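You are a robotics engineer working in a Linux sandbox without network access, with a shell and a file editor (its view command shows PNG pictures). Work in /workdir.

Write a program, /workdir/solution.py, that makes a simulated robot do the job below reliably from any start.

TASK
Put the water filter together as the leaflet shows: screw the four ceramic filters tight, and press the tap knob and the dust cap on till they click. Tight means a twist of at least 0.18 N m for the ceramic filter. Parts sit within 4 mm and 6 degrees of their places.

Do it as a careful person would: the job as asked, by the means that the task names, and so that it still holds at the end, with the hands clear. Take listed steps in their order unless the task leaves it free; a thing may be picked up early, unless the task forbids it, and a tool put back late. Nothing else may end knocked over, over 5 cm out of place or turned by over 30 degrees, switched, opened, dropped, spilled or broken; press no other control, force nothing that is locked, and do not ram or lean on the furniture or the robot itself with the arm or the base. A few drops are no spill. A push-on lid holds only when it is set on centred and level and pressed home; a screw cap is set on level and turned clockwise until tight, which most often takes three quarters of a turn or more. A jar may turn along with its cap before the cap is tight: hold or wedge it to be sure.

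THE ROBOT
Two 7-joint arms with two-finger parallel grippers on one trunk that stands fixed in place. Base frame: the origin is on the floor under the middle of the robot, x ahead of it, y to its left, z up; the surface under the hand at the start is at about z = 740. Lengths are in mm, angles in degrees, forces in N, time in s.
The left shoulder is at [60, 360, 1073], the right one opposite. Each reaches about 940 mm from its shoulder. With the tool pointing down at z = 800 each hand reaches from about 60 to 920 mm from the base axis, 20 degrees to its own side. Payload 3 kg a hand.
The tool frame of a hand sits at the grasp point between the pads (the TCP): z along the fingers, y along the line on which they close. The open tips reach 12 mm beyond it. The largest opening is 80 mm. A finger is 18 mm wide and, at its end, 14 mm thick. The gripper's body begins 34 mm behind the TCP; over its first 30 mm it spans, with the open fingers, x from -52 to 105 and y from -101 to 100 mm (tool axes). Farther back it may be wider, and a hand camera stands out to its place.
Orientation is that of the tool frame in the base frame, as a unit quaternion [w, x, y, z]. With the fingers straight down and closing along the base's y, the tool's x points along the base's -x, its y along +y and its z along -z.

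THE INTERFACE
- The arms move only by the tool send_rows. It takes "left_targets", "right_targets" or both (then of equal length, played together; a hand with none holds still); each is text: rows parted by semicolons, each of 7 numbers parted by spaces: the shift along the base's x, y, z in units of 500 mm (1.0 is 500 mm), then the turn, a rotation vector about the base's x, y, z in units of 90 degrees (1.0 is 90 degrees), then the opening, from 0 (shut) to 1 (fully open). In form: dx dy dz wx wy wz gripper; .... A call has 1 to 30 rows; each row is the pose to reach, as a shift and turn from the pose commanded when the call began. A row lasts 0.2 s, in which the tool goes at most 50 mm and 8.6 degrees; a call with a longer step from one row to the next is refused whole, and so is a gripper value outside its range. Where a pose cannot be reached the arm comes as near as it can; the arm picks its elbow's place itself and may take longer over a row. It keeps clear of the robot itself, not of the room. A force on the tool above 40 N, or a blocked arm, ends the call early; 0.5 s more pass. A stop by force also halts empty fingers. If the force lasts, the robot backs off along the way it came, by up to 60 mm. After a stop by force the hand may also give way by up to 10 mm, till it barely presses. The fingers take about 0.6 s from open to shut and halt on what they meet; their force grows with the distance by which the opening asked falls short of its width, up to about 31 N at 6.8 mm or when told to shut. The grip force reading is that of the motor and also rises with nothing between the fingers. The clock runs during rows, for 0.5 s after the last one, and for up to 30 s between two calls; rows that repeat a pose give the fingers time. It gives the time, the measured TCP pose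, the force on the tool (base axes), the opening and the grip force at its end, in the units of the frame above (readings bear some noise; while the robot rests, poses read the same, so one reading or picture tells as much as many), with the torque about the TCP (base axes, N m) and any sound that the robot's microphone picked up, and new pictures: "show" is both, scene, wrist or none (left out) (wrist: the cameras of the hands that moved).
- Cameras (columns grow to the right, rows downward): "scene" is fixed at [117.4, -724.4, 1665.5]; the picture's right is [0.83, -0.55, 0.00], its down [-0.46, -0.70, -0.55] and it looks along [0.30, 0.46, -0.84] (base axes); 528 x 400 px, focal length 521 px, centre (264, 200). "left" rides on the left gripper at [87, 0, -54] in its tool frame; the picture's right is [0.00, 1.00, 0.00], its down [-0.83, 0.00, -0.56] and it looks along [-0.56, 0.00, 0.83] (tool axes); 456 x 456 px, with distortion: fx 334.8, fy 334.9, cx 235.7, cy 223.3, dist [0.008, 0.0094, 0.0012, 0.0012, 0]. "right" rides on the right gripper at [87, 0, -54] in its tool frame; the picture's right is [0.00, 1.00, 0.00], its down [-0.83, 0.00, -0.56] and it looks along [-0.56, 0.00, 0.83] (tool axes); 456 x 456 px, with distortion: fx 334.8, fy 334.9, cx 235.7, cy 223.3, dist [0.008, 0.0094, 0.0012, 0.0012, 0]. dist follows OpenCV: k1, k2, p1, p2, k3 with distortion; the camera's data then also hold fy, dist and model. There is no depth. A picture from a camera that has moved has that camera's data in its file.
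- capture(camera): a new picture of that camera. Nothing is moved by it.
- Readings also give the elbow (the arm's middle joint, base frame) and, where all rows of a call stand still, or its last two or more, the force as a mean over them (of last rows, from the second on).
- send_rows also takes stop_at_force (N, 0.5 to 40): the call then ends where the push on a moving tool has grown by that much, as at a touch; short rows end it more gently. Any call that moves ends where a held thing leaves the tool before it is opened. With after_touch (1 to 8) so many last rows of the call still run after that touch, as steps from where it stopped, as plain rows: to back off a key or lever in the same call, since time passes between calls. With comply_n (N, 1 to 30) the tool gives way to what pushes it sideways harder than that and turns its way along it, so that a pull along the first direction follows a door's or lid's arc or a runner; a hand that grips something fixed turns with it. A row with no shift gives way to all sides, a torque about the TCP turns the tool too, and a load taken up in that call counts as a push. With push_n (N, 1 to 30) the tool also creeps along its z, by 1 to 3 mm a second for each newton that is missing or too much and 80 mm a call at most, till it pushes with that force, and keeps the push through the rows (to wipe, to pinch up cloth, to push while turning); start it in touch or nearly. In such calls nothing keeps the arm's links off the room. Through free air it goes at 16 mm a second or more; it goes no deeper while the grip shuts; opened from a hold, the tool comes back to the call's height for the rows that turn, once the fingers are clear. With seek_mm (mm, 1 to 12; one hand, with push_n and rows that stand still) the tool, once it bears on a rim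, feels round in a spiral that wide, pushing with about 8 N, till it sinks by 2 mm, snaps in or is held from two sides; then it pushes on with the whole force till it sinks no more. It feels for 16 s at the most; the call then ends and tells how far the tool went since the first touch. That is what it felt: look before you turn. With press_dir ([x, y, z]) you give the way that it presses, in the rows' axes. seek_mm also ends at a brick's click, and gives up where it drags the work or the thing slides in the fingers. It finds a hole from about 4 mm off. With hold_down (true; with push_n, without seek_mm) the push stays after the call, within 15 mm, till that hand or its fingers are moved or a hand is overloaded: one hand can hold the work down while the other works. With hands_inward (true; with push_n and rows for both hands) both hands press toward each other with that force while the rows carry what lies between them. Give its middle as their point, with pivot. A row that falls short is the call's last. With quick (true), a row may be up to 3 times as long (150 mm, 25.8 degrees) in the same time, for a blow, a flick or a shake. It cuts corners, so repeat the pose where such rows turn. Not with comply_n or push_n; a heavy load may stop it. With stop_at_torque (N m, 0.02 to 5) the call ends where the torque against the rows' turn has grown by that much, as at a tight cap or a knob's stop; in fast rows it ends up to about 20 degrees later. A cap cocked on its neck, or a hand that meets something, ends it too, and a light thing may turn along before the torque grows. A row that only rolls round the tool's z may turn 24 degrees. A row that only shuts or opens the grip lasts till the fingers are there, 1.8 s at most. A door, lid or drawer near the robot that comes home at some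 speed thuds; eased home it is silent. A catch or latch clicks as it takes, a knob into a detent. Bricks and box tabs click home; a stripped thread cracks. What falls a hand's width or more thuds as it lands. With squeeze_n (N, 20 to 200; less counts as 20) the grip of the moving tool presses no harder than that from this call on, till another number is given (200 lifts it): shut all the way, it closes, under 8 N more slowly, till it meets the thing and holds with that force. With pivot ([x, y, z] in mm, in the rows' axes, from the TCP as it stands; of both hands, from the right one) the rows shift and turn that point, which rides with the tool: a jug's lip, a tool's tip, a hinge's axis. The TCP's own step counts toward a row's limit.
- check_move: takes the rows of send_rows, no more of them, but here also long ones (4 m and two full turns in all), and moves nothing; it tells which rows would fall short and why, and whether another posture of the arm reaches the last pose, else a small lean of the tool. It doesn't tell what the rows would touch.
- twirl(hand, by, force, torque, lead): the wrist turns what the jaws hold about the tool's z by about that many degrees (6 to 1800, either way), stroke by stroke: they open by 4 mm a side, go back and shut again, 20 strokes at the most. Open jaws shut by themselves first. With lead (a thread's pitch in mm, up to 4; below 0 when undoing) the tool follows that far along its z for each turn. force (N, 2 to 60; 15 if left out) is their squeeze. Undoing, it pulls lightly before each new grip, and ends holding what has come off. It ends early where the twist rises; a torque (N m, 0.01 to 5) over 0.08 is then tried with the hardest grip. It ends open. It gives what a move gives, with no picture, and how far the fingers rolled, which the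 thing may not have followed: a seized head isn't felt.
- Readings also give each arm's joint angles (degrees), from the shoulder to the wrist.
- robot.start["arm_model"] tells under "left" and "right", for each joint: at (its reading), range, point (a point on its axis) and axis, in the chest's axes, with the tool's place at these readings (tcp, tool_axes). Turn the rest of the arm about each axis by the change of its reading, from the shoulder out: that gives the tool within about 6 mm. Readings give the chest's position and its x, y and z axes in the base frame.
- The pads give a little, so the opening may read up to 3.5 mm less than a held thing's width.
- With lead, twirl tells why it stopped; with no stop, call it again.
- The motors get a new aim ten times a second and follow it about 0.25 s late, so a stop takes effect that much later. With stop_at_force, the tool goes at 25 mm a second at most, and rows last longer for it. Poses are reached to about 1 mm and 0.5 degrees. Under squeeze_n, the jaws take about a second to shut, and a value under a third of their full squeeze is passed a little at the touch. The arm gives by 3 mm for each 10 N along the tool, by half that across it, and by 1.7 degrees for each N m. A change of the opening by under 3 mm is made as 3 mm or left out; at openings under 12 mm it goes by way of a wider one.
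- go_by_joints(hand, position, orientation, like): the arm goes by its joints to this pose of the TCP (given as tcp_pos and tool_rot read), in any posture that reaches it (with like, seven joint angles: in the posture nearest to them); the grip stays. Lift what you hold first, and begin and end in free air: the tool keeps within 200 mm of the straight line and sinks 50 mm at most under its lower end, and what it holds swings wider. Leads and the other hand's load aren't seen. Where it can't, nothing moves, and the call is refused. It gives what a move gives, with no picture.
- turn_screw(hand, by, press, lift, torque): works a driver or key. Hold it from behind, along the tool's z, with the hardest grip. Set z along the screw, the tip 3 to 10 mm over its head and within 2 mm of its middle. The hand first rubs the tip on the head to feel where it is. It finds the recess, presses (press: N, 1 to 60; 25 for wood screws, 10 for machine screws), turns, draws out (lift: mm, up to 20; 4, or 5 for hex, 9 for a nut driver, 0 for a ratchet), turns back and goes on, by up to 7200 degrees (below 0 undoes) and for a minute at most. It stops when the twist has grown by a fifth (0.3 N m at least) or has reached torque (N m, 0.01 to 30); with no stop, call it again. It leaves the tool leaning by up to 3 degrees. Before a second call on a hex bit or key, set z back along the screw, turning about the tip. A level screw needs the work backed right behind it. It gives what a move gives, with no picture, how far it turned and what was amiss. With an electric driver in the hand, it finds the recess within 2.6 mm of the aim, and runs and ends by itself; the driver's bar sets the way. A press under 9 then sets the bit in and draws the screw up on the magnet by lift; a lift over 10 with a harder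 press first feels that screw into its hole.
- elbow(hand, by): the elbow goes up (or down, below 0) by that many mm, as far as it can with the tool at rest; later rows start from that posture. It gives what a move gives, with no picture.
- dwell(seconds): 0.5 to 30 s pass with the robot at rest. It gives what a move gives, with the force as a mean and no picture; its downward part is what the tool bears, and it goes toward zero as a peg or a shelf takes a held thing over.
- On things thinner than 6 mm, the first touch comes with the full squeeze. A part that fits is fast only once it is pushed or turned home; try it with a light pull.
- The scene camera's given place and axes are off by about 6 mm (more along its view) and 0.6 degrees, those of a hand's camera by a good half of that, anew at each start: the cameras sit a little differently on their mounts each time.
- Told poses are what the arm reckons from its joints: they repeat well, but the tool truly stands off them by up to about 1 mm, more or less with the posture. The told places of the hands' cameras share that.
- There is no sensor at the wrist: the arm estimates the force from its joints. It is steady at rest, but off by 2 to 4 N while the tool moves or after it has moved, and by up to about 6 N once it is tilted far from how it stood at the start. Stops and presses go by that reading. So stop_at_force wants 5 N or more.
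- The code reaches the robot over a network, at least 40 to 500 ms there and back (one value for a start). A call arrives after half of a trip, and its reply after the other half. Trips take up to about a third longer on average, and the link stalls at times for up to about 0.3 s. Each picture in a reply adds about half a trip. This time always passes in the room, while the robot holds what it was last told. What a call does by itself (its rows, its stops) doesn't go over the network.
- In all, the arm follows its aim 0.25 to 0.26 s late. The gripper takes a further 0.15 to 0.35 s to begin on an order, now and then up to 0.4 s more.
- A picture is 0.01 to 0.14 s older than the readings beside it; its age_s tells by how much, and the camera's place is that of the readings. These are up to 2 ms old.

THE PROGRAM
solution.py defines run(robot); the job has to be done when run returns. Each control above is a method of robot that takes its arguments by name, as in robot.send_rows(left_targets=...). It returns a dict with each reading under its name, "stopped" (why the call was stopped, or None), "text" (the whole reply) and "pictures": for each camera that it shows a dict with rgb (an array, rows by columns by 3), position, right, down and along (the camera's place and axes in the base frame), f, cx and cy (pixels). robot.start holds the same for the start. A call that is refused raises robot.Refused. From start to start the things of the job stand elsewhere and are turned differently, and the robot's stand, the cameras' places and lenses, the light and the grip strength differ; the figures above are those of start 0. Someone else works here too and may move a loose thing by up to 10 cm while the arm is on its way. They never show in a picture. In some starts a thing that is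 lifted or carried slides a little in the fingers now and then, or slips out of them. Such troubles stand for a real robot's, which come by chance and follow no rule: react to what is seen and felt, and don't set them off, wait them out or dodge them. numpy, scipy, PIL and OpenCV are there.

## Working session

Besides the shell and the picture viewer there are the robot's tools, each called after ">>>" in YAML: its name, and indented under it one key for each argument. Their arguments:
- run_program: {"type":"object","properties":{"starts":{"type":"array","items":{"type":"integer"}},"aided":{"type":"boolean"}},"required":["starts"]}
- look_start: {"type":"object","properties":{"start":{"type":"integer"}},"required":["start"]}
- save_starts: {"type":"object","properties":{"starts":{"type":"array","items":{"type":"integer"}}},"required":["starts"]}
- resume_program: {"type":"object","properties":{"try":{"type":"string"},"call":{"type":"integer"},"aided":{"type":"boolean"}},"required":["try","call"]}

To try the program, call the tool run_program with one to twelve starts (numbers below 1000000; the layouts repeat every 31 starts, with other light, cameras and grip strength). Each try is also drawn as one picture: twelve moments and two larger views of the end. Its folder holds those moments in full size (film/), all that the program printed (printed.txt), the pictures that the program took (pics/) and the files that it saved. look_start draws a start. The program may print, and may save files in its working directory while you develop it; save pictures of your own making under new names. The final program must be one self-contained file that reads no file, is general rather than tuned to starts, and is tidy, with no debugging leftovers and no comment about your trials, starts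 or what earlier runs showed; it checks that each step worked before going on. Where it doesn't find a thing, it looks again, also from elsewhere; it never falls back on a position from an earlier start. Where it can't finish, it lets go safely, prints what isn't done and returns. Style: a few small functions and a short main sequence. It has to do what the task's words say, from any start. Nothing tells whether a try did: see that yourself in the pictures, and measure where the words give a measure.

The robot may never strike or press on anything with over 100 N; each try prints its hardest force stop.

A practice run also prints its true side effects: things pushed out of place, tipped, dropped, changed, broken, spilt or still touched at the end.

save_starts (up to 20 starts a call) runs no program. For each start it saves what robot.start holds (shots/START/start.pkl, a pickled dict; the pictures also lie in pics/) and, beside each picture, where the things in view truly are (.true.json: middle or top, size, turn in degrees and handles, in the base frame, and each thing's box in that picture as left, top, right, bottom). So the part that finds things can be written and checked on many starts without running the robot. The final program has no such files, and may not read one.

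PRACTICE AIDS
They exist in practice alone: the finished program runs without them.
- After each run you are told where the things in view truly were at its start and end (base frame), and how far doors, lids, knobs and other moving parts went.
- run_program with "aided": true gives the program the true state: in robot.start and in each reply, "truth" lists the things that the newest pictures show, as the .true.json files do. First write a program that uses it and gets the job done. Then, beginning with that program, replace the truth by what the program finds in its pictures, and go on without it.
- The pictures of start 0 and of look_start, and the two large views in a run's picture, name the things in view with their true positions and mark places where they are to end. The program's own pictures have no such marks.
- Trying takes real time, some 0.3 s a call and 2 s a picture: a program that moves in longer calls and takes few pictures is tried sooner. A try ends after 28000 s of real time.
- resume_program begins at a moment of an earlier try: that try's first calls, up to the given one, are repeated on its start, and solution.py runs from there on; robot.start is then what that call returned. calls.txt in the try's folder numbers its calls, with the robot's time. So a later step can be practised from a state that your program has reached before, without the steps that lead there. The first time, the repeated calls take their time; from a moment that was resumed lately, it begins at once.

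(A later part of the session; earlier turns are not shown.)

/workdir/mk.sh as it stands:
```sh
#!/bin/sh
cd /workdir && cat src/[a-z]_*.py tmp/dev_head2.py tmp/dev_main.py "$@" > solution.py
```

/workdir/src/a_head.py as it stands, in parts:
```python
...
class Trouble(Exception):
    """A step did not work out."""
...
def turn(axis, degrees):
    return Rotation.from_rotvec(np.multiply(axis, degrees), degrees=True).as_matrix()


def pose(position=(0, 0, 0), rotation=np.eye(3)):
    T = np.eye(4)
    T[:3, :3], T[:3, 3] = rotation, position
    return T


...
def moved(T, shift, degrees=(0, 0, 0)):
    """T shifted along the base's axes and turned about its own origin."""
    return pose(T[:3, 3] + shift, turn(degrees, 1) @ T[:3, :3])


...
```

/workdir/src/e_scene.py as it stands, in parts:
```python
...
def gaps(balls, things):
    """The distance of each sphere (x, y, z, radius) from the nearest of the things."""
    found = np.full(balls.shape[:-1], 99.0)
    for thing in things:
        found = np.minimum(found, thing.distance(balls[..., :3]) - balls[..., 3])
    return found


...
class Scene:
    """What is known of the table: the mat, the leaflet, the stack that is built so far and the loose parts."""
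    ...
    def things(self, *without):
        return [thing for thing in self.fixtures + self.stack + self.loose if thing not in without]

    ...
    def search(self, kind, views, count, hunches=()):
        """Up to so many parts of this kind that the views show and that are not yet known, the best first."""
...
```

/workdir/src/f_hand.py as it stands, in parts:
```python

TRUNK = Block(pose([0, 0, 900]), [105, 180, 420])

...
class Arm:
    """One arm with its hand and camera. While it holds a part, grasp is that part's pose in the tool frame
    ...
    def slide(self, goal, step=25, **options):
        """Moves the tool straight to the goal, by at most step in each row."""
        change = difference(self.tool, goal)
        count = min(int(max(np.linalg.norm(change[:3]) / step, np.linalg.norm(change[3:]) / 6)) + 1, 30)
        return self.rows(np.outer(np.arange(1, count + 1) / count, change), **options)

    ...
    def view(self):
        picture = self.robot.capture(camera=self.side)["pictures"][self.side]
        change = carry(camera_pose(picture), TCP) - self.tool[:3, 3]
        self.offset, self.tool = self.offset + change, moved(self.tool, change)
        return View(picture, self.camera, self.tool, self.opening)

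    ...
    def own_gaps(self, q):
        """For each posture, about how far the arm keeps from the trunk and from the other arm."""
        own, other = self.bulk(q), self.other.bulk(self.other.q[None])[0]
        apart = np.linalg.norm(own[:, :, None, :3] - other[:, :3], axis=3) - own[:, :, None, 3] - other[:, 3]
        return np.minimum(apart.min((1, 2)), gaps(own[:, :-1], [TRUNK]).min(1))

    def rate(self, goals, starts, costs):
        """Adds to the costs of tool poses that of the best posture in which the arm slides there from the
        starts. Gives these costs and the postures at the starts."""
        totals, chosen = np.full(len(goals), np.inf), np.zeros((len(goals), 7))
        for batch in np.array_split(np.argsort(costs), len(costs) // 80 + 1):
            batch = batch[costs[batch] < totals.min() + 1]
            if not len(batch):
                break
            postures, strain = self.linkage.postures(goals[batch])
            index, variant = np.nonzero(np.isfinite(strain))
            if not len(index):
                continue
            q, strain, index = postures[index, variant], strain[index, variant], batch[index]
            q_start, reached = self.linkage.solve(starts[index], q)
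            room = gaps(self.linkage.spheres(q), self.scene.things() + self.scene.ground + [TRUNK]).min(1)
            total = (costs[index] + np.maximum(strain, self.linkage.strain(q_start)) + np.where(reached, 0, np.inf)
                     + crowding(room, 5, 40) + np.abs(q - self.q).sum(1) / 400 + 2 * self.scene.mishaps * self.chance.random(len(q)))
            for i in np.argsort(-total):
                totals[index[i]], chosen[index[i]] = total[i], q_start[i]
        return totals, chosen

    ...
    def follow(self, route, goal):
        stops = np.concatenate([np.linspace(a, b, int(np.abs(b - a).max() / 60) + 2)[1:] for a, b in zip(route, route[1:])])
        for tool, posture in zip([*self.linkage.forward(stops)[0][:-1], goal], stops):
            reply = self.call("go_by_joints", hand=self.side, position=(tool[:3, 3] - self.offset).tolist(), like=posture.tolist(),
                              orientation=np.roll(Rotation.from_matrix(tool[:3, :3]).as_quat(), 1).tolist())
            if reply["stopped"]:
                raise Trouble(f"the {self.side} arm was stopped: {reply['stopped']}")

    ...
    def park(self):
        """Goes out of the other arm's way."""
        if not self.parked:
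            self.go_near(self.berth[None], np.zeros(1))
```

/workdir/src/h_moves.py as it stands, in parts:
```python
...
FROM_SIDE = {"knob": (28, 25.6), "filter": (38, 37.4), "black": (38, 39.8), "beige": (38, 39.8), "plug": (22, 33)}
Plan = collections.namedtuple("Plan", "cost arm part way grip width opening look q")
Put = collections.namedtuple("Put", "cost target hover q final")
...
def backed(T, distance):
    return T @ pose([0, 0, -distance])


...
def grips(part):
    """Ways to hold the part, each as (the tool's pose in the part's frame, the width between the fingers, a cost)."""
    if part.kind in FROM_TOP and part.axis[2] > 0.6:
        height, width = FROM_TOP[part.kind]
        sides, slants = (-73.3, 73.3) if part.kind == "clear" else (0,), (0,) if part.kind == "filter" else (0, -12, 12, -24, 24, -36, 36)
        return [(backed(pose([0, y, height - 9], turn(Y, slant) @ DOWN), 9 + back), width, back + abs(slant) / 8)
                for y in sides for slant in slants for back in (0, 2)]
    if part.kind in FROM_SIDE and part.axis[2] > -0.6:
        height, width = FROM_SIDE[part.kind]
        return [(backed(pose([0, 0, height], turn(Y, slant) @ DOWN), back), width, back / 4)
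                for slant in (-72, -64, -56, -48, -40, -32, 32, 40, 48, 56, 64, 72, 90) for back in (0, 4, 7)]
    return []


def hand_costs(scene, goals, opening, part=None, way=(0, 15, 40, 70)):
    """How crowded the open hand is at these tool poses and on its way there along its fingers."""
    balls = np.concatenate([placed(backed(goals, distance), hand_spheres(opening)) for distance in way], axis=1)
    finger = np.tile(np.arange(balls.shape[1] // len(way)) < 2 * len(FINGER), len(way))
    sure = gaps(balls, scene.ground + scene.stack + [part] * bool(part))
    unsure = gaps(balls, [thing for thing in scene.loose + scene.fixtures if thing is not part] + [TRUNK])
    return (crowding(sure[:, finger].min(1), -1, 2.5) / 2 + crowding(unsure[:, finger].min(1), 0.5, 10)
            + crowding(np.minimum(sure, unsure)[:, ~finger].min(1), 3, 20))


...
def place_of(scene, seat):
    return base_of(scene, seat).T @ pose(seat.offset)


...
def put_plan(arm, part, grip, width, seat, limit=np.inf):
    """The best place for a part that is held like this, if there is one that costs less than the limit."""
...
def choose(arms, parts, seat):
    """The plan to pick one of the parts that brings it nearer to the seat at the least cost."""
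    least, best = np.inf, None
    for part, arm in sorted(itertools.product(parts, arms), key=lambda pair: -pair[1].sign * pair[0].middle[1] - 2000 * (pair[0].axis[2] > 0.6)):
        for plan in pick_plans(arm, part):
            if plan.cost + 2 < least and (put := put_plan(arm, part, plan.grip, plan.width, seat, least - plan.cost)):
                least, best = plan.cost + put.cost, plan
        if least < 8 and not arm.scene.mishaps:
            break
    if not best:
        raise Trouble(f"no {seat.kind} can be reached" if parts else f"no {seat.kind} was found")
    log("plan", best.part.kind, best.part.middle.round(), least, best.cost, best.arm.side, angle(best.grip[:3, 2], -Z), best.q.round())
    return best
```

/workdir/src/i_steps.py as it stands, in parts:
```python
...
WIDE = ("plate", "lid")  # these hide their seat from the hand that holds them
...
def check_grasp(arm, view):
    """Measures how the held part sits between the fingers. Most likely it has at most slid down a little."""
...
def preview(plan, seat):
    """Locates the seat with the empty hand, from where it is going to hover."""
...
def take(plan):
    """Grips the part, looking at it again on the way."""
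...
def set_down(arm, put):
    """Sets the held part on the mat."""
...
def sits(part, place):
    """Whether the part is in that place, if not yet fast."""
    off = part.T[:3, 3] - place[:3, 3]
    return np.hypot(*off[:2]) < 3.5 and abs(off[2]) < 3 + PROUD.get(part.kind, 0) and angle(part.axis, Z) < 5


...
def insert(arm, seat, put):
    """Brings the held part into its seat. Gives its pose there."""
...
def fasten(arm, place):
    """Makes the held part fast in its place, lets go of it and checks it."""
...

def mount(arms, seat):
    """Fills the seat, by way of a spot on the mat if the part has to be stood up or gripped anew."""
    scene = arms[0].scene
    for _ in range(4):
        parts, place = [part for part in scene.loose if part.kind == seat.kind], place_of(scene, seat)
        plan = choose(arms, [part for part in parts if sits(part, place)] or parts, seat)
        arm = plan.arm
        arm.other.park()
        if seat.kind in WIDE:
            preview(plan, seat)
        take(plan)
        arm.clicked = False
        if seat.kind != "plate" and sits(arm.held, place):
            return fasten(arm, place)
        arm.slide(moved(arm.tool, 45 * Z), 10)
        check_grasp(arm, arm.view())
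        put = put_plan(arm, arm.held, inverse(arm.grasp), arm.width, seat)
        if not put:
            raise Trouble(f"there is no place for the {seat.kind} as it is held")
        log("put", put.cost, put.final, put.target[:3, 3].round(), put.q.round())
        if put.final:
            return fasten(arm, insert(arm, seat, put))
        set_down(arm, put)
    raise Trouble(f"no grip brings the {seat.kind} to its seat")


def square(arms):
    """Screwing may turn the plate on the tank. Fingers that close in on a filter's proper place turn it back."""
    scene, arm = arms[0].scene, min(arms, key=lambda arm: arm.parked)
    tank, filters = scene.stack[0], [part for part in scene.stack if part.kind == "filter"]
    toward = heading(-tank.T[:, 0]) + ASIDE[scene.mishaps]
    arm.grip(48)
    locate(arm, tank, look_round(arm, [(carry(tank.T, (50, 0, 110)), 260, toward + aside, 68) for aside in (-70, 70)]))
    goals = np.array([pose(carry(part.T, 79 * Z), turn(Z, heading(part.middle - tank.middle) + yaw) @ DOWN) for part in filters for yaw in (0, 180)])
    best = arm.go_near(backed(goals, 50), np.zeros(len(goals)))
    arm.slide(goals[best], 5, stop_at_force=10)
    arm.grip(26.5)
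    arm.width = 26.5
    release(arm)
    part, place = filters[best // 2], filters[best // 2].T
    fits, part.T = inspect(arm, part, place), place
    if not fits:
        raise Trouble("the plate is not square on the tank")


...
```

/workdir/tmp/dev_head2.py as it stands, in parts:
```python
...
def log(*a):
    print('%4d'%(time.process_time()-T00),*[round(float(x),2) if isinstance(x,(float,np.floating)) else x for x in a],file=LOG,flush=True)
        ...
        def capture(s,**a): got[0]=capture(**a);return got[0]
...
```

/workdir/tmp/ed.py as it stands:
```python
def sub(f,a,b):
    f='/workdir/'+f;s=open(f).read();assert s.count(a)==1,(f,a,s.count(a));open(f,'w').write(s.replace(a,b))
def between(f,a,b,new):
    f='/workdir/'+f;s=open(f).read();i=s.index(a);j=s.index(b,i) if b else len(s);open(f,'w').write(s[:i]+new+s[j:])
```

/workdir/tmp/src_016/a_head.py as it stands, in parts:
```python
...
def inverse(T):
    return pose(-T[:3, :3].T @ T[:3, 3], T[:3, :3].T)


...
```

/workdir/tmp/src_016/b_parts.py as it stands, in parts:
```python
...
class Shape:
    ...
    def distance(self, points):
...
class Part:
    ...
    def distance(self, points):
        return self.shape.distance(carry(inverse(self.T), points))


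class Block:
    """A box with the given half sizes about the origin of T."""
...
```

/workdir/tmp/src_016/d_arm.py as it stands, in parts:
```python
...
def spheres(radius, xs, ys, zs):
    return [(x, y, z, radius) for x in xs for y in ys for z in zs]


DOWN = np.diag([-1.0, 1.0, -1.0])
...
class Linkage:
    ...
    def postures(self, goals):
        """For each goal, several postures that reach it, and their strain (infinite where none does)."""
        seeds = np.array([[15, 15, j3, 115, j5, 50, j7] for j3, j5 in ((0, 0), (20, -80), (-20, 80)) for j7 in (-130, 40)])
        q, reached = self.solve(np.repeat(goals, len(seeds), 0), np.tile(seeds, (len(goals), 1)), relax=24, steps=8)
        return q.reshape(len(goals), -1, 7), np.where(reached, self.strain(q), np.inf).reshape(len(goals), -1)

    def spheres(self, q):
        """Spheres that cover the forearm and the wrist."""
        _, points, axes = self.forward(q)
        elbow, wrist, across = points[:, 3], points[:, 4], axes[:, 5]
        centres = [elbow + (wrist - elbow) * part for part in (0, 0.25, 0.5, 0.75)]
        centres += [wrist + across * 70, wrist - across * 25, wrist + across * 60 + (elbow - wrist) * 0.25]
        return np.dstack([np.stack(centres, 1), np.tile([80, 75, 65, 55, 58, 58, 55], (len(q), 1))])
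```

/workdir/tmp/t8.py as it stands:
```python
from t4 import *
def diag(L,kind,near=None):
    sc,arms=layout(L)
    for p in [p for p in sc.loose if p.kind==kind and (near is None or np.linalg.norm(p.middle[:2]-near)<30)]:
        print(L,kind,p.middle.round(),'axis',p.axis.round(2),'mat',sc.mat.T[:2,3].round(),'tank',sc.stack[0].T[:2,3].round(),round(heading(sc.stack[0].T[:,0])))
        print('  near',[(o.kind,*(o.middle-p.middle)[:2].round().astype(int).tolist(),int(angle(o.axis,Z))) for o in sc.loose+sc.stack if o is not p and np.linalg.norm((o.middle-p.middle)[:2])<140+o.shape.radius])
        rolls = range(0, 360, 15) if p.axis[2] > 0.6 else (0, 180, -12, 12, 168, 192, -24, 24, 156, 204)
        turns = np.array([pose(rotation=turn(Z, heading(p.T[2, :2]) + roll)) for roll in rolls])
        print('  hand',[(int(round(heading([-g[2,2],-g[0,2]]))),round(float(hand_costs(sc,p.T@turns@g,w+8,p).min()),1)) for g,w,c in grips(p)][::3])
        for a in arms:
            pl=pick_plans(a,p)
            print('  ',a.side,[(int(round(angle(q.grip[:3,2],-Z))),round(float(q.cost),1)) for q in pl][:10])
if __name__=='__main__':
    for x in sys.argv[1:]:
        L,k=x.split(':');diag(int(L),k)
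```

View /workdir/tmp/a.png

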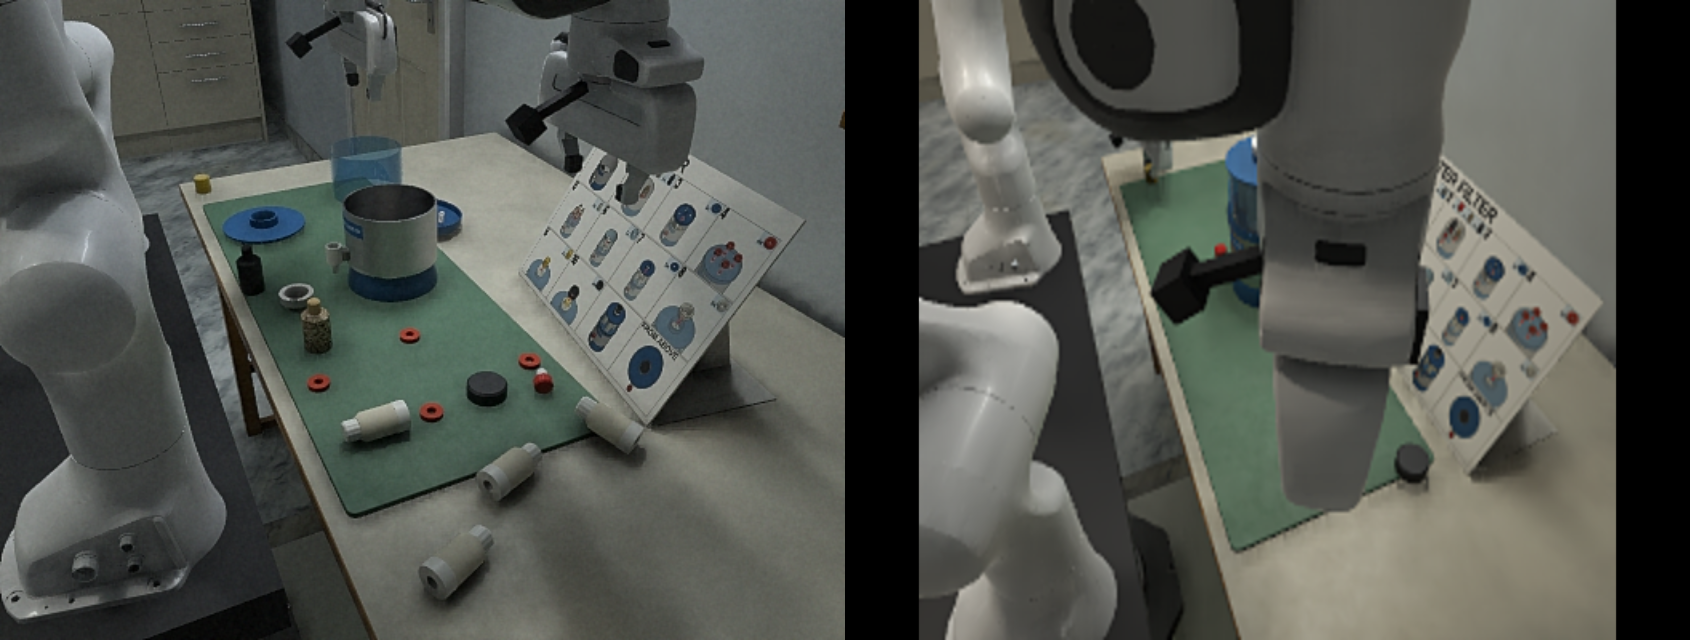

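```bash
cd /workdir && cat > tmp/exp5.py <<'E'
def run(robot):
    scene=Scene();arms=Arm(robot,'right',scene),Arm(robot,'left',scene);arms[0].other,arms[1].other=arms[1],arms[0]
    arm=arms[0];arms[1].park()
    for x in (420,380,340,300,260,220):
        goal=pose([x,20,1000],turn(Z,-20)@turn(Y,-64)@DOWN)
        q,st=arm.linkage.postures(goal[None]);j=st[0].argmin();q=q[0,j]
        try:
            arm.follow([arm.q,q],goal);print(x,'ok',q.round(),arm.q.round(),arm.tool[:3,3].round(),gaps(arm.linkage.spheres(arm.q[None]),[TRUNK]).round())
        except Trouble as e: print(x,e)
    r=robot.check_move(right_targets='-0.2 0 0 0 0 0 1');print(r['text'][:600])
    robot.capture(camera='scene')
E
./mk.sh tmp/exp5.py
```

```text
(no output)
```

>>> run_program:
  starts: [36]

```text
start 36: the program ran to its end; ended at 12 s after 10 calls; force stops 0; side effects: none; picture: runs/021_start36/film.png
truly, at the start (base frame, mm): steel filter tank middle [472.0, 20.0, 819.0], turned -90.0 degrees; black cartridge middle [267.0, 84.0, 789.0], turned 35.0 degrees; beige cartridge middle [316.0, -120.0, 789.0], turned -176.0 degrees; blue filter plate middle [628.0, 207.0, 768.0], turned -96.0 degrees; red rubber washer middle [401.0, -327.0, 753.0], turned 100.0 degrees; red rubber washer middle [445.0, -156.0, 753.0], turned 170.0 degrees; red rubber washer middle [289.0, -208.0, 753.0], turned -139.0 degrees; red rubber washer middle [571.0, -286.0, 753.0], turned -133.0 degrees; clear upper tank middle [584.0, 388.0, 798.0], turned 179.0 degrees; blue filter lid middle [342.0, 310.0, 762.0], turned -90.0 degrees; white filler cup middle [320.0, 2.0, 762.0], turned 5.0 degrees; red tap knob middle [559.0, -338.0, 762.0], turned -27.0 degrees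; ceramic filter middle [581.0, -448.0, 766.0], turned -153.0 degrees; ceramic filter middle [323.0, -331.0, 768.0], turned -90.0 degrees; ceramic filter middle [441.0, -460.0, 758.0], turned 109.0 degrees; ceramic filter middle [330.0, -546.0, 759.0], turned 112.0 degrees
truly, at the end (base frame, mm): steel filter tank middle [472.0, 20.0, 819.0], turned -90.0 degrees; black cartridge middle [267.0, 84.0, 789.0], turned 35.0 degrees; beige cartridge middle [316.0, -120.0, 789.0], turned -176.0 degrees; blue filter plate middle [628.0, 207.0, 768.0], turned -96.0 degrees; red rubber washer middle [401.0, -327.0, 753.0], turned 100.0 degrees; red rubber washer middle [445.0, -156.0, 753.0], turned 170.0 degrees; red rubber washer middle [289.0, -208.0, 753.0], turned -139.0 degrees; red rubber washer middle [571.0, -286.0, 753.0], turned -133.0 degrees; clear upper tank middle [584.0, 388.0, 798.0], turned 179.0 degrees; blue filter lid middle [342.0, 310.0, 762.0], turned -90.0 degrees; white filler cup middle [320.0, 2.0, 762.0], turned 5.0 degrees; yellow felt plug middle [270.0, 568.0, 757.0], turned 1.0 degrees; red tap knob middle [559.0, -338.0, 762.0], turned -27.0 degrees; ceramic filter middle [581.0, -448.0, 766.0], turned -153.0 degrees; ceramic filter middle [323.0, -331.0, 768.0], turned -90.0 degrees; ceramic filter middle [441.0, -460.0, 758.0], turned 109.0 degrees
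420 the right arm refused: it found no way there; nothing moved
380 the right arm refused: it found no way there; nothing moved
340 ok [-18. -58.  89. 146. -11.  36.  99.] [-18. -59.  89. 146. -10.  36.  98.] [ 340.   20. 1000.] [[ -12.  -87. -146.  -98.  -55.  -12. -125.]]
300 ok [-11. -64.  89. 147.   0.  41.  93.] [-11. -64.  89. 147.   0.  41.  93.] [ 300.   20. 1000.] [[  28.  -52. -117. -138.  -96.  -56. -156.]]
260 ok [ -4. -62.  88. 147.  -2.  47.  97.] [ -4. -62.  88. 148.  -2.  46.  97.] [ 260.   20. 1000.] [[  52.  -34.  -94. -151. -135.  -93. -124.]]
220 ok [  2. -62.  88. 147.  -1.  52.  99.] [  2. -62.  88. 147.  -1.  52.  98.] [ 220.   20. 1000.] [[  77.   -9.  -70. -120. -152. -131.  -93.]]
right hand would fall short: row 1 (row 1: the arm would meet the robot's body; short by 30.0 mm and 0.0 degrees; another posture of the arm reaches the last pose)
```

```bash
cd /workdir && python3 - <<'E'
import sys; sys.path.insert(0,'tmp')
from ed import *
f='src/f_hand.py'
sub(f,'TRUNK = Block(pose([0, 0, 900]), [105, 180, 420])','COLUMNS = [Block(pose([40, y, 930]), [85, 75, 200]) for y in (-360, 360)]  # on which the arms stand')
sub(f,'about how far the arm keeps from the trunk and from the other arm','about how far the arm keeps from the columns and from the other arm')
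sub(f,'gaps(own[:, :-1], [TRUNK])','gaps(own[:, :-1], COLUMNS)')
sub(f,'''self.scene.things() + self.scene.ground + [TRUNK]).min(1)
            total''','''self.scene.things() + self.scene.ground + COLUMNS).min(1)
            total''')
sub(f,'self.scene.ground + [TRUNK]).min(1)','self.scene.ground + COLUMNS).min(1)')
f='src/h_moves.py'
sub(f,'if thing is not part] + [TRUNK])','if thing is not part] + COLUMNS)')
sub(f,'''Plan = collections''','''# For lying parts in tight spots: by one end, or with the fingers turned by 90 degrees, by both ends.
AWKWARD = {"knob": [(17, 34, 90)], "plug": [(17.5, 35, 90)], "filter": [(72, 25.6, 0), (12, 37.6, 0)],
           "black": [(72, 18, 0), (12, 39.8, 0)], "beige": [(72, 18, 0), (12, 39.8, 0)]}
Plan = collections''')
sub(f,'''        return [(backed(pose([0, 0, height], turn(Y, slant) @ DOWN), back), width, back / 4)
                for slant in (-72, -64, -56, -48, -40, -32, 32, 40, 48, 56, 64, 72, 90) for back in (0, 4, 7)]
''','''        ways = [(height, width, 0, slant, back, 0) for slant in (-72, -64, -56, 48, 56, 64, 72, 90) for back in (0, 4, 7)]
        ways += [(*hold, slant, 2, 4) for hold in AWKWARD[part.kind] for slant in ((90,) if hold[2] else (-64, 64, 90, -116, 116))]
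        return [(backed(pose([0, 0, height], turn(Y, slant) @ DOWN @ turn(Z, spin)), back), width, back / 4 + cost)
                for height, width, spin, slant, back, cost in ways]
''')
sub(f,'''    if not best:
        raise Trouble(f"no {seat.kind} can be reached" if parts else f"no {seat.kind} was found")
    log("plan"''','''    if best: log("plan"''')
sub(f,'''"""The plan to pick one of the parts that brings it nearer to the seat at the least cost."""''','''"""The plan, if any, to pick one of the parts and bring it nearer to the seat, or just away, at the least cost."""''')
f='src/i_steps.py'
between(f,'def mount(','def square(','''def mount(arms, seat):
    """Fills the seat, by way of a spot on the mat if the part has to be stood up or gripped anew.
    If the part is hemmed in, its neighbours are set aside first."""
    scene = arms[0].scene
    for _ in range(5):
        parts, place = [part for part in scene.loose if part.kind == seat.kind], place_of(scene, seat)
        neighbours = [other for other in scene.loose if other not in parts and any(other.distance(part.middle) < 110 for part in parts)]
        plan = choose(arms, [part for part in parts if sits(part, place)] or parts, seat) or choose(arms, neighbours, None)
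        if not plan:
            raise Trouble(f"no {seat.kind} can be reached" if parts else f"no {seat.kind} was found")
        arm, goal = plan.arm, seat if plan.part in parts else None
        arm.other.park()
        if goal and seat.kind in WIDE:
            preview(plan, seat)
        take(plan)
        arm.clicked = False
        if goal and seat.kind != "plate" and sits(arm.held, place):
            return fasten(arm, place)
        arm.slide(moved(arm.tool, 45 * Z), 10)
        check_grasp(arm, arm.view())
        put = put_plan(arm, arm.held, inverse(arm.grasp), arm.width, goal)
        if not put:
            raise Trouble(f"there is no place for the {arm.held.kind} as it is held")
        log("put", put.cost, put.final, put.target[:3, 3].round(), put.q.round())
        if put.final:
            return fasten(arm, insert(arm, seat, put))
        set_down(arm, put)
    raise Trouble(f"no grip brings the {seat.kind} to its seat")


''')
E
./mk.sh; cd tmp; export OMP_NUM_THREADS=1 OPENBLAS_NUM_THREADS=1; python3 t8.py 0:knob 6:knob 24:knob 5:knob 7:filter | grep -v hand
```

```text
0 knob [ 395. -144.  762.] axis [-0.6  0.8  0. ] mat [433. -20.] tank [493. -20.] 87
  near [('filter', -13, -88, 89), ('filter', -41, 72, 89), ('washer', -116, 37, 0), ('tank', 98, 124, 0)]
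   right [(90, 34.0)]
   left [(90, 11.8)]
6 knob [ 530. -349.  762.] axis [ 0.7 -0.7  0. ] mat [430.  70.] tank [490.  70.] -180
  near [('filter', 56, 21, 89), ('filter', -35, 82, 89), ('filter', 47, 98, 89), ('washer', -56, -131, 0)]
   right [(90, 7.4)]
   left []
24 knob [ 254. -190.  762.] axis [-1.   0.1  0. ] mat [426. 126.] tank [486. 126.] -180
  near [('cap', 27, -137, 0), ('filter', 105, -46, 89), ('filter', 64, 55, 89)]
   right [(90, 18.2), (64, 20.3), (90, 21.1), (90, 21.2), (72, 21.7), (90, 22.8), (64, 24.4), (72, 24.5), (64, 27.0), (72, 30.7)]
   left [(72, 2.1), (90, 2.4), (90, 2.7), (72, 2.7), (64, 3.0), (72, 3.2), (90, 3.4), (72, 3.5), (64, 3.5), (64, 3.8)]
5 knob [ 559. -338.  762.] axis [-0.5 -0.9  0. ] mat [430.  20.] tank [490.  20.] -180
  near [('filter', 22, -110, 78), ('washer', 12, 52, 0)]
   right [(90, 1.6), (90, 1.9), (90, 2.6), (72, 2.8), (64, 3.0), (72, 3.4), (72, 3.5), (64, 3.7), (72, 3.7), (72, 4.2)]
   left [(90, 19.7)]
7 filter [689. -91. 768.] axis [1.  0.1 0. ] mat [530.  20.] tank [590.  20.] -180
  near [('filter', -114, -23, 89), ('washer', -51, -77, 0), ('tank', -100, 111, 0)]
   right [(72, 3.3), (72, 3.8), (72, 3.8), (64, 7.5), (64, 7.8), (64, 8.5)]
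   left []
7 filter [ 575. -114.  768.] axis [1.  0.3 0. ] mat [530.  20.] tank [590.  20.] -180
  near [('filter', 114, 23, 89), ('washer', 63, -54, 0), ('beige', -130, -22, 0), ('tank', 14, 134, 0)]
   right [(116, 11.6)]
   left [(116, 9.6)]
7 filter [386. -39. 768.] axis [0.8 0.5 0. ] mat [530.  20.] tank [590.  20.] -180
  near [('washer', -17, 61, 0), ('beige', 59, -97, 0), ('tank', 204, 59, 0)]
   right [(72, 3.4), (72, 3.5), (64, 3.7), (64, 4.0), (90, 7.2), (56, 7.2), (56, 7.2), (90, 9.6), (90, 9.9), (64, 10.7)]
   left [(72, 4.1), (72, 4.2), (64, 4.3), (64, 4.6), (116, 6.6), (90, 7.1), (56, 7.6), (56, 7.7), (90, 9.6), (116, 9.7)]
```

```bash
cd /workdir && cat > tmp/sum.py <<'E'
import sys,glob,re,os
for d in sorted(sum([glob.glob(f'/workdir/runs/{a}*') for a in sys.argv[1:]],[])):
    if not os.path.exists(d+'/log.txt'): continue
    print('#####',os.path.basename(d),'layout',int(d.split('start')[1])%31)
    step='';v=''
    for n,l in enumerate(open(d+'/log.txt'),1):
        m=re.match(r'(v\d+)*',l);vs=re.findall(r'v\d+',m.group(0));v=vs[-1] if vs else v;l=l[m.end():].strip()
        if '==' in l: step=l.split("'")[1]+'@'+l.split()[-1]
        if re.search('TROUBLE|thud|crack| truth \[| end |REFUSED.*refused|passed its limit',l):
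            l=re.sub(r'stopped in row \d+ \(\w+ hand\): |the commanded pose.*?\[|call \d+ |np.float64','',l)
            if ' truth [' in l: l=re.sub(r"\('\w* ?(\w+)', ",r'\1(',l).replace(', ',',')
            print(n,v,step,l[:420 if 'truth' in l else 170])
E
(while true; do free -m | awk '/Mem/{print $3}' >> tmp/mem.txt; sleep 20; done) > /dev/null 2>&1 &
echo $! > tmp/mem.pid
```

```text
(no output)
```

>>> run_program:
  starts: [62,64,66,67,68,69]
  aided: true

```text
start 62: the program ran to its end; ended at 673 s after 318 calls; force stops 0; side effects: none; picture: runs/022_start62/film.png
truly, at the start (base frame, mm): steel filter tank middle [494.0, -3.0, 819.0], turned 177.0 degrees; black cartridge middle [347.0, -359.0, 789.0], turned -133.0 degrees; beige cartridge middle [284.0, -508.0, 780.0], turned -43.0 degrees; blue filter plate middle [608.0, 206.0, 769.0], turned 173.0 degrees; red rubber washer middle [279.0, -107.0, 753.0], turned -49.0 degrees; red rubber washer middle [264.0, -275.0, 753.0], turned 127.0 degrees; red rubber washer middle [577.0, -510.0, 744.0], turned 150.0 degrees; red rubber washer middle [519.0, -411.0, 753.0], turned 33.0 degrees; clear upper tank middle [536.0, 460.0, 798.0], turned -21.0 degrees; blue filter lid middle [308.0, 424.0, 762.0], turned 167.0 degrees; white filler cup middle [276.0, -1.0, 762.0], turned -149.0 degrees; yellow felt plug middle [313.0, 189.0, 766.0], turned -174.0 degrees; red tap knob middle [395.0, -144.0, 762.0], turned -141.0 degrees; ceramic filter middle [354.0, -72.0, 767.0], turned 125.0 degrees; ceramic filter middle [382.0, -232.0, 767.0], turned 24.0 degrees; ceramic filter middle [527.0, -281.0, 767.0], turned -124.0 degrees
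truly, at the end (base frame, mm): steel filter tank middle [498.0, -3.0, 819.0], turned -180.0 degrees; black cartridge middle [347.0, -359.0, 789.0], turned -133.0 degrees; beige cartridge middle [284.0, -508.0, 780.0], turned -43.0 degrees; blue filter plate middle [608.0, 206.0, 769.0], turned 173.0 degrees; red rubber washer middle [439.0, 170.0, 753.0], turned -24.0 degrees; red rubber washer middle [264.0, -275.0, 753.0], turned 127.0 degrees; red rubber washer middle [577.0, -510.0, 744.0], turned 150.0 degrees; red rubber washer middle [519.0, -411.0, 753.0], turned 33.0 degrees; clear upper tank middle [536.0, 460.0, 798.0], turned -21.0 degrees; blue filter lid middle [308.0, 424.0, 762.0], turned 167.0 degrees; white filler cup middle [276.0, -1.0, 762.0], turned -149.0 degrees; yellow felt plug middle [313.0, 189.0, 766.0], turned -174.0 degrees; red tap knob middle [396.0, -146.0, 762.0], turned -54.0 degrees; ceramic filter middle [439.0, 290.0, 767.0], turned -120.0 degrees; ceramic filter middle [561.0, -169.0, 789.0], turned -150.0 degrees; ceramic filter middle [528.0, -279.0, 768.0], turned -124.0 degrees
Trouble: no knob can be reached
Trouble: no knob can be reached
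Trouble: no knob can be reached
Trouble: no knob can be reached
Trouble: no knob can be reached
Trouble: no knob can be reached
Trouble: the hand did not get to the knob
Trouble: no knob can be reached
Not done: too much trouble with one step; not mounted: knob, beige, black, plate, washer, washer, washer, washer, filter, filter, filter, filter, clear, lid, cup, plug, cap

start 64: the program ran to its end; ended at 1657 s after 982 calls; force stops 0; side effects: none; picture: runs/022_start64/film.png
truly, at the start (base frame, mm): steel filter tank middle [573.0, -10.0, 819.0], turned -90.0 degrees; beige cartridge middle [583.0, -503.0, 780.0], turned 129.0 degrees; blue filter plate middle [654.0, 164.0, 769.0], turned -2.0 degrees; red rubber washer middle [694.0, -453.0, 753.0], turned -177.0 degrees; red rubber washer middle [377.0, -468.0, 753.0], turned 160.0 degrees; red rubber washer middle [526.0, -351.0, 753.0], turned -77.0 degrees; clear upper tank middle [675.0, 423.0, 796.0], turned -54.0 degrees; blue filter lid middle [443.0, 201.0, 762.0], turned 93.0 degrees; white filler cup middle [482.0, 458.0, 760.0], turned 30.0 degrees; yellow felt plug middle [394.0, 492.0, 757.0], turned 109.0 degrees; red tap knob middle [562.0, -401.0, 762.0], turned 72.0 degrees; ceramic filter middle [377.0, -323.0, 768.0], turned 77.0 degrees; ceramic filter middle [468.0, -147.0, 768.0], turned -157.0 degrees; ceramic filter middle [619.0, -350.0, 768.0], turned -166.0 degrees; ceramic filter middle [468.0, -460.0, 767.0], turned -121.0 degrees; black dust cap middle [354.0, -240.0, 759.0], turned -78.0 degrees
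truly, at the end (base frame, mm): steel filter tank middle [575.0, -11.0, 819.0], turned -94.0 degrees; blue filter plate middle [593.0, -12.0, 902.0], turned -7.0 degrees; red rubber washer middle [619.0, -46.0, 897.0], turned 104.0 degrees; clear upper tank middle [676.0, 424.0, 796.0], turned -54.0 degrees; blue filter lid middle [443.0, 202.0, 762.0], turned 93.0 degrees; white filler cup middle [482.0, 460.0, 760.0], turned 32.0 degrees; yellow felt plug middle [394.0, 492.0, 757.0], turned 109.0 degrees; red tap knob middle [495.0, -6.0, 831.0], turned 135.0 degrees; ceramic filter middle [567.0, 21.0, 941.0], turned -119.0 degrees; ceramic filter middle [560.0, -38.0, 941.0], turned 177.0 degrees; ceramic filter middle [627.0, 14.0, 941.0], turned -167.0 degrees; ceramic filter middle [620.0, -45.0, 941.0], turned -80.0 degrees; black dust cap middle [355.0, -239.0, 759.0], turned -78.0 degrees
Trouble: the washer is not where it was
Trouble: the washer is not where it was
Trouble: the washer slipped
Trouble: the filter does not sit as it should
Trouble: the plate is not where it was
Trouble: the tank is not where it was
Trouble: the tank is not where it was
Trouble: the tank is not where it was
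Trouble: the tank is not where it was
Trouble: the tank is not where it was
Trouble: the tank is not where it was
Trouble: the tank is not where it was
Trouble: the tank is not where it was
Not done: too much trouble with one step; not mounted: clear, lid, cup, plug, cap

start 66: the program ran to its end; ended at 786 s after 404 calls; force stops 0; side effects: none; picture: runs/022_start66/film.png
truly, at the start (base frame, mm): steel filter tank middle [472.0, 20.0, 819.0], turned -90.0 degrees; black cartridge middle [512.0, -505.0, 760.0], turned -180.0 degrees; beige cartridge middle [273.0, -323.0, 789.0], turned 63.0 degrees; blue filter plate middle [602.0, 252.0, 769.0], turned 129.0 degrees; red rubber washer middle [480.0, -177.0, 753.0], turned 16.0 degrees; red rubber washer middle [282.0, -513.0, 744.0], turned 69.0 degrees; red rubber washer middle [369.0, -100.0, 753.0], turned 1.0 degrees; red rubber washer middle [412.0, -413.0, 753.0], turned -44.0 degrees; clear upper tank middle [433.0, 502.0, 796.0], turned -107.0 degrees; blue filter lid middle [342.0, 310.0, 762.0], turned -90.0 degrees; yellow felt plug middle [276.0, 426.0, 766.0], turned -57.0 degrees; red tap knob middle [573.0, -140.0, 762.0], turned 56.0 degrees; ceramic filter middle [511.0, -101.0, 768.0], turned 8.0 degrees; ceramic filter middle [253.0, -116.0, 767.0], turned 11.0 degrees; ceramic filter middle [418.0, -229.0, 768.0], turned 30.0 degrees; ceramic filter middle [579.0, -352.0, 768.0], turned -5.0 degrees
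truly, at the end (base frame, mm): steel filter tank middle [473.0, 20.0, 819.0], turned -90.0 degrees; black cartridge middle [512.0, -505.0, 760.0], turned -180.0 degrees; beige cartridge middle [273.0, -323.0, 789.0], turned 63.0 degrees; blue filter plate middle [602.0, 252.0, 769.0], turned 129.0 degrees; red rubber washer middle [480.0, -177.0, 753.0], turned 16.0 degrees; red rubber washer middle [282.0, -513.0, 744.0], turned 69.0 degrees; red rubber washer middle [369.0, -100.0, 753.0], turned 1.0 degrees; red rubber washer middle [412.0, -413.0, 753.0], turned -44.0 degrees; clear upper tank middle [433.0, 502.0, 796.0], turned -107.0 degrees; blue filter lid middle [342.0, 310.0, 762.0], turned -90.0 degrees; white filler cup middle [252.0, 179.0, 762.0], turned -2.0 degrees; yellow felt plug middle [276.0, 426.0, 766.0], turned -57.0 degrees; red tap knob middle [392.0, 20.0, 831.0], turned 178.0 degrees; ceramic filter middle [511.0, -101.0, 768.0], turned 8.0 degrees; ceramic filter middle [253.0, -116.0, 767.0], turned 11.0 degrees; ceramic filter middle [418.0, -229.0, 768.0], turned 30.0 degrees
Trouble: the left arm finds no free way
Trouble: the left arm finds no free way
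Trouble: the left arm finds no free way
Trouble: the left arm finds no free way
One view is left out: the right arm finds no free way
Trouble: the left arm finds no free way
Trouble: the left arm finds no free way
One view is left out: the right arm finds no free way
Trouble: the left arm finds no free way
Trouble: the left arm finds no free way
Not done: too much trouble with one step; not mounted: beige, black, plate, washer, washer, washer, washer, filter, filter, filter, filter, clear, lid, cup, plug, cap

start 67: the program ran to its end; ended at 1693 s after 896 calls; force stops 0; side effects: none; picture: runs/022_start67/film.png
truly, at the start (base frame, mm): steel filter tank middle [472.0, 20.0, 819.0], turned -90.0 degrees; black cartridge middle [267.0, 84.0, 789.0], turned 35.0 degrees; beige cartridge middle [316.0, -120.0, 789.0], turned -176.0 degrees; blue filter plate middle [628.0, 207.0, 768.0], turned -96.0 degrees; red rubber washer middle [401.0, -327.0, 753.0], turned 100.0 degrees; red rubber washer middle [445.0, -156.0, 753.0], turned 170.0 degrees; red rubber washer middle [289.0, -208.0, 753.0], turned -139.0 degrees; red rubber washer middle [571.0, -286.0, 753.0], turned -133.0 degrees; clear upper tank middle [584.0, 388.0, 798.0], turned 179.0 degrees; blue filter lid middle [342.0, 310.0, 762.0], turned -90.0 degrees; white filler cup middle [320.0, 2.0, 762.0], turned 5.0 degrees; yellow felt plug middle [270.0, 569.0, 757.0], turned 1.0 degrees; red tap knob middle [559.0, -338.0, 762.0], turned -27.0 degrees; ceramic filter middle [581.0, -448.0, 766.0], turned -153.0 degrees; ceramic filter middle [323.0, -331.0, 768.0], turned -90.0 degrees; ceramic filter middle [441.0, -460.0, 758.0], turned 109.0 degrees
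truly, at the end (base frame, mm): steel filter tank middle [475.0, 28.0, 819.0], turned -98.0 degrees; blue filter plate middle [492.0, 27.0, 902.0], turned -101.0 degrees; red rubber washer middle [515.0, -8.0, 897.0], turned -121.0 degrees; clear upper tank middle [584.0, 389.0, 798.0], turned 179.0 degrees; blue filter lid middle [342.0, 311.0, 762.0], turned -90.0 degrees; white filler cup middle [320.0, 3.0, 762.0], turned 5.0 degrees; yellow felt plug middle [270.0, 569.0, 757.0], turned 1.0 degrees; red tap knob middle [396.0, 39.0, 831.0], turned 117.0 degrees; ceramic filter middle [527.0, 51.0, 941.0], turned -145.0 degrees; ceramic filter middle [323.0, -331.0, 768.0], turned -90.0 degrees; ceramic filter middle [468.0, 62.0, 941.0], turned -121.0 degrees; ceramic filter middle [457.0, 3.0, 941.0], turned 153.0 degrees; black dust cap middle [485.0, -318.0, 759.0], turned -39.0 degrees
Trouble: the plate is not where it was
Trouble: the left arm finds no free way
Trouble: the left arm finds no free way
Trouble: the left arm finds no free way
Trouble: the left arm finds no free way
Trouble: the left arm finds no free way
Trouble: the left arm finds no free way
Trouble: the left arm finds no free way
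Trouble: the left arm finds no free way
Trouble: the left arm finds no free way
Trouble: the left arm finds no free way
Not done: too much trouble with one step; not mounted: filter, clear, lid, cup, plug, cap

start 68: the program ran to its end; ended at 3266 s after 2210 calls; force stops 0; side effects: none; picture: runs/022_start68/film.png
truly, at the start (base frame, mm): steel filter tank middle [472.0, 70.0, 819.0], turned -90.0 degrees; black cartridge middle [300.0, -110.0, 789.0], turned 93.0 degrees; beige cartridge middle [381.0, -451.0, 760.0], turned -178.0 degrees; blue filter plate middle [518.0, 260.0, 769.0], turned -90.0 degrees; red rubber washer middle [421.0, -134.0, 753.0], turned 87.0 degrees; red rubber washer middle [474.0, -480.0, 744.0], turned -81.0 degrees; red rubber washer middle [257.0, -289.0, 753.0], turned 134.0 degrees; red rubber washer middle [289.0, -207.0, 753.0], turned -33.0 degrees; clear upper tank middle [581.0, 471.0, 797.0], turned 117.0 degrees; blue filter lid middle [342.0, 360.0, 762.0], turned -90.0 degrees; white filler cup middle [307.0, 166.0, 762.0], turned -76.0 degrees; yellow felt plug middle [345.0, 481.0, 766.0], turned 37.0 degrees; red tap knob middle [530.0, -349.0, 762.0], turned 48.0 degrees; ceramic filter middle [413.0, -49.0, 767.0], turned -75.0 degrees; ceramic filter middle [577.0, -251.0, 767.0], turned -170.0 degrees; ceramic filter middle [495.0, -267.0, 767.0], turned -116.0 degrees
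truly, at the end (base frame, mm): steel filter tank middle [477.0, 73.0, 819.0], turned -92.0 degrees; blue filter plate middle [495.0, 72.0, 902.0], turned -101.0 degrees; clear upper tank middle [583.0, 475.0, 797.0], turned 116.0 degrees; blue filter lid middle [343.0, 360.0, 762.0], turned -90.0 degrees; white filler cup middle [308.0, 166.0, 762.0], turned -76.0 degrees; yellow felt plug middle [346.0, 481.0, 766.0], turned 37.0 degrees; red tap knob middle [396.0, 76.0, 831.0], turned 148.0 degrees; ceramic filter middle [471.0, 107.0, 941.0], turned -109.0 degrees; ceramic filter middle [519.0, 250.0, 789.0], turned -106.0 degrees; black dust cap middle [278.0, -372.0, 759.0], turned 59.0 degrees
Trouble: the black slipped
Trouble: the left arm finds no free way
Trouble: the left arm finds no free way
Trouble: the filter does not sit as it should
Trouble: the filter does not sit as it should
Trouble: the filter does not sit as it should
Trouble: the filter does not sit as it should
Trouble: the filter is not in the hand as it should be
Trouble: the filter slipped
Trouble: the filter does not go into its seat
Trouble: the filter does not go into its seat
Trouble: the filter does not go into its seat
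Trouble: the filter does not go into its seat
Trouble: the filter does not go into its seat
Trouble: the filter slipped
Trouble: the filter does not go into its seat
Not done: too much trouble with one step; not mounted: filter, clear, lid, cup, plug, cap

start 69: the program ran to its end; ended at 1678 s after 829 calls; force stops 0; side effects: none; picture: runs/022_start69/film.png
truly, at the start (base frame, mm): steel filter tank middle [572.0, 20.0, 819.0], turned -90.0 degrees; black cartridge middle [578.0, -281.0, 789.0], turned 179.0 degrees; beige cartridge middle [445.0, -136.0, 789.0], turned -11.0 degrees; blue filter plate middle [665.0, 220.0, 769.0], turned -91.0 degrees; red rubber washer middle [369.0, 22.0, 753.0], turned -169.0 degrees; red rubber washer middle [389.0, -265.0, 753.0], turned 161.0 degrees; red rubber washer middle [638.0, -168.0, 753.0], turned -73.0 degrees; red rubber washer middle [612.0, -339.0, 753.0], turned 28.0 degrees; clear upper tank middle [672.0, 409.0, 798.0], turned -84.0 degrees; blue filter lid middle [442.0, 310.0, 762.0], turned -90.0 degrees; white filler cup middle [483.0, 181.0, 762.0], turned -124.0 degrees; yellow felt plug middle [545.0, 516.0, 757.0], turned -177.0 degrees; red tap knob middle [381.0, -459.0, 753.0], turned -152.0 degrees; ceramic filter middle [386.0, -39.0, 767.0], turned 123.0 degrees; ceramic filter middle [575.0, -114.0, 767.0], turned 107.0 degrees; ceramic filter middle [689.0, -91.0, 767.0], turned 95.0 degrees
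truly, at the end (base frame, mm): steel filter tank middle [575.0, 25.0, 819.0], turned -91.0 degrees; blue filter plate middle [594.0, 25.0, 902.0], turned -94.0 degrees; red rubber washer middle [621.0, -7.0, 897.0], turned -156.0 degrees; clear upper tank middle [672.0, 410.0, 798.0], turned -84.0 degrees; blue filter lid middle [443.0, 311.0, 762.0], turned -90.0 degrees; white filler cup middle [484.0, 182.0, 762.0], turned -124.0 degrees; yellow felt plug middle [545.0, 516.0, 757.0], turned -177.0 degrees; red tap knob middle [495.0, 26.0, 831.0], turned 132.0 degrees; ceramic filter middle [566.0, 57.0, 941.0], turned -138.0 degrees; ceramic filter middle [562.0, -3.0, 941.0], turned -124.0 degrees; ceramic filter middle [622.0, -7.0, 941.0], turned 110.0 degrees; ceramic filter middle [625.0, 53.0, 941.0], turned -128.0 degrees; black dust cap middle [354.0, -348.0, 759.0], turned 9.0 degrees
Trouble: the hand did not get to the knob
Trouble: the hand did not get to the knob
Trouble: the right arm finds no free way
Trouble: no filter can be reached
Trouble: no filter can be reached
Trouble: no filter can be reached
Trouble: the tank is not where it was
Trouble: the tank is not where it was
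Trouble: the tank is not where it was
Trouble: the tank is not where it was
Trouble: the tank is not where it was
Trouble: the tank is not where it was
Trouble: the tank is not where it was
Trouble: the tank is not where it was
Not done: too much trouble with one step; not mounted: clear, lid, cup, plug, cap
```

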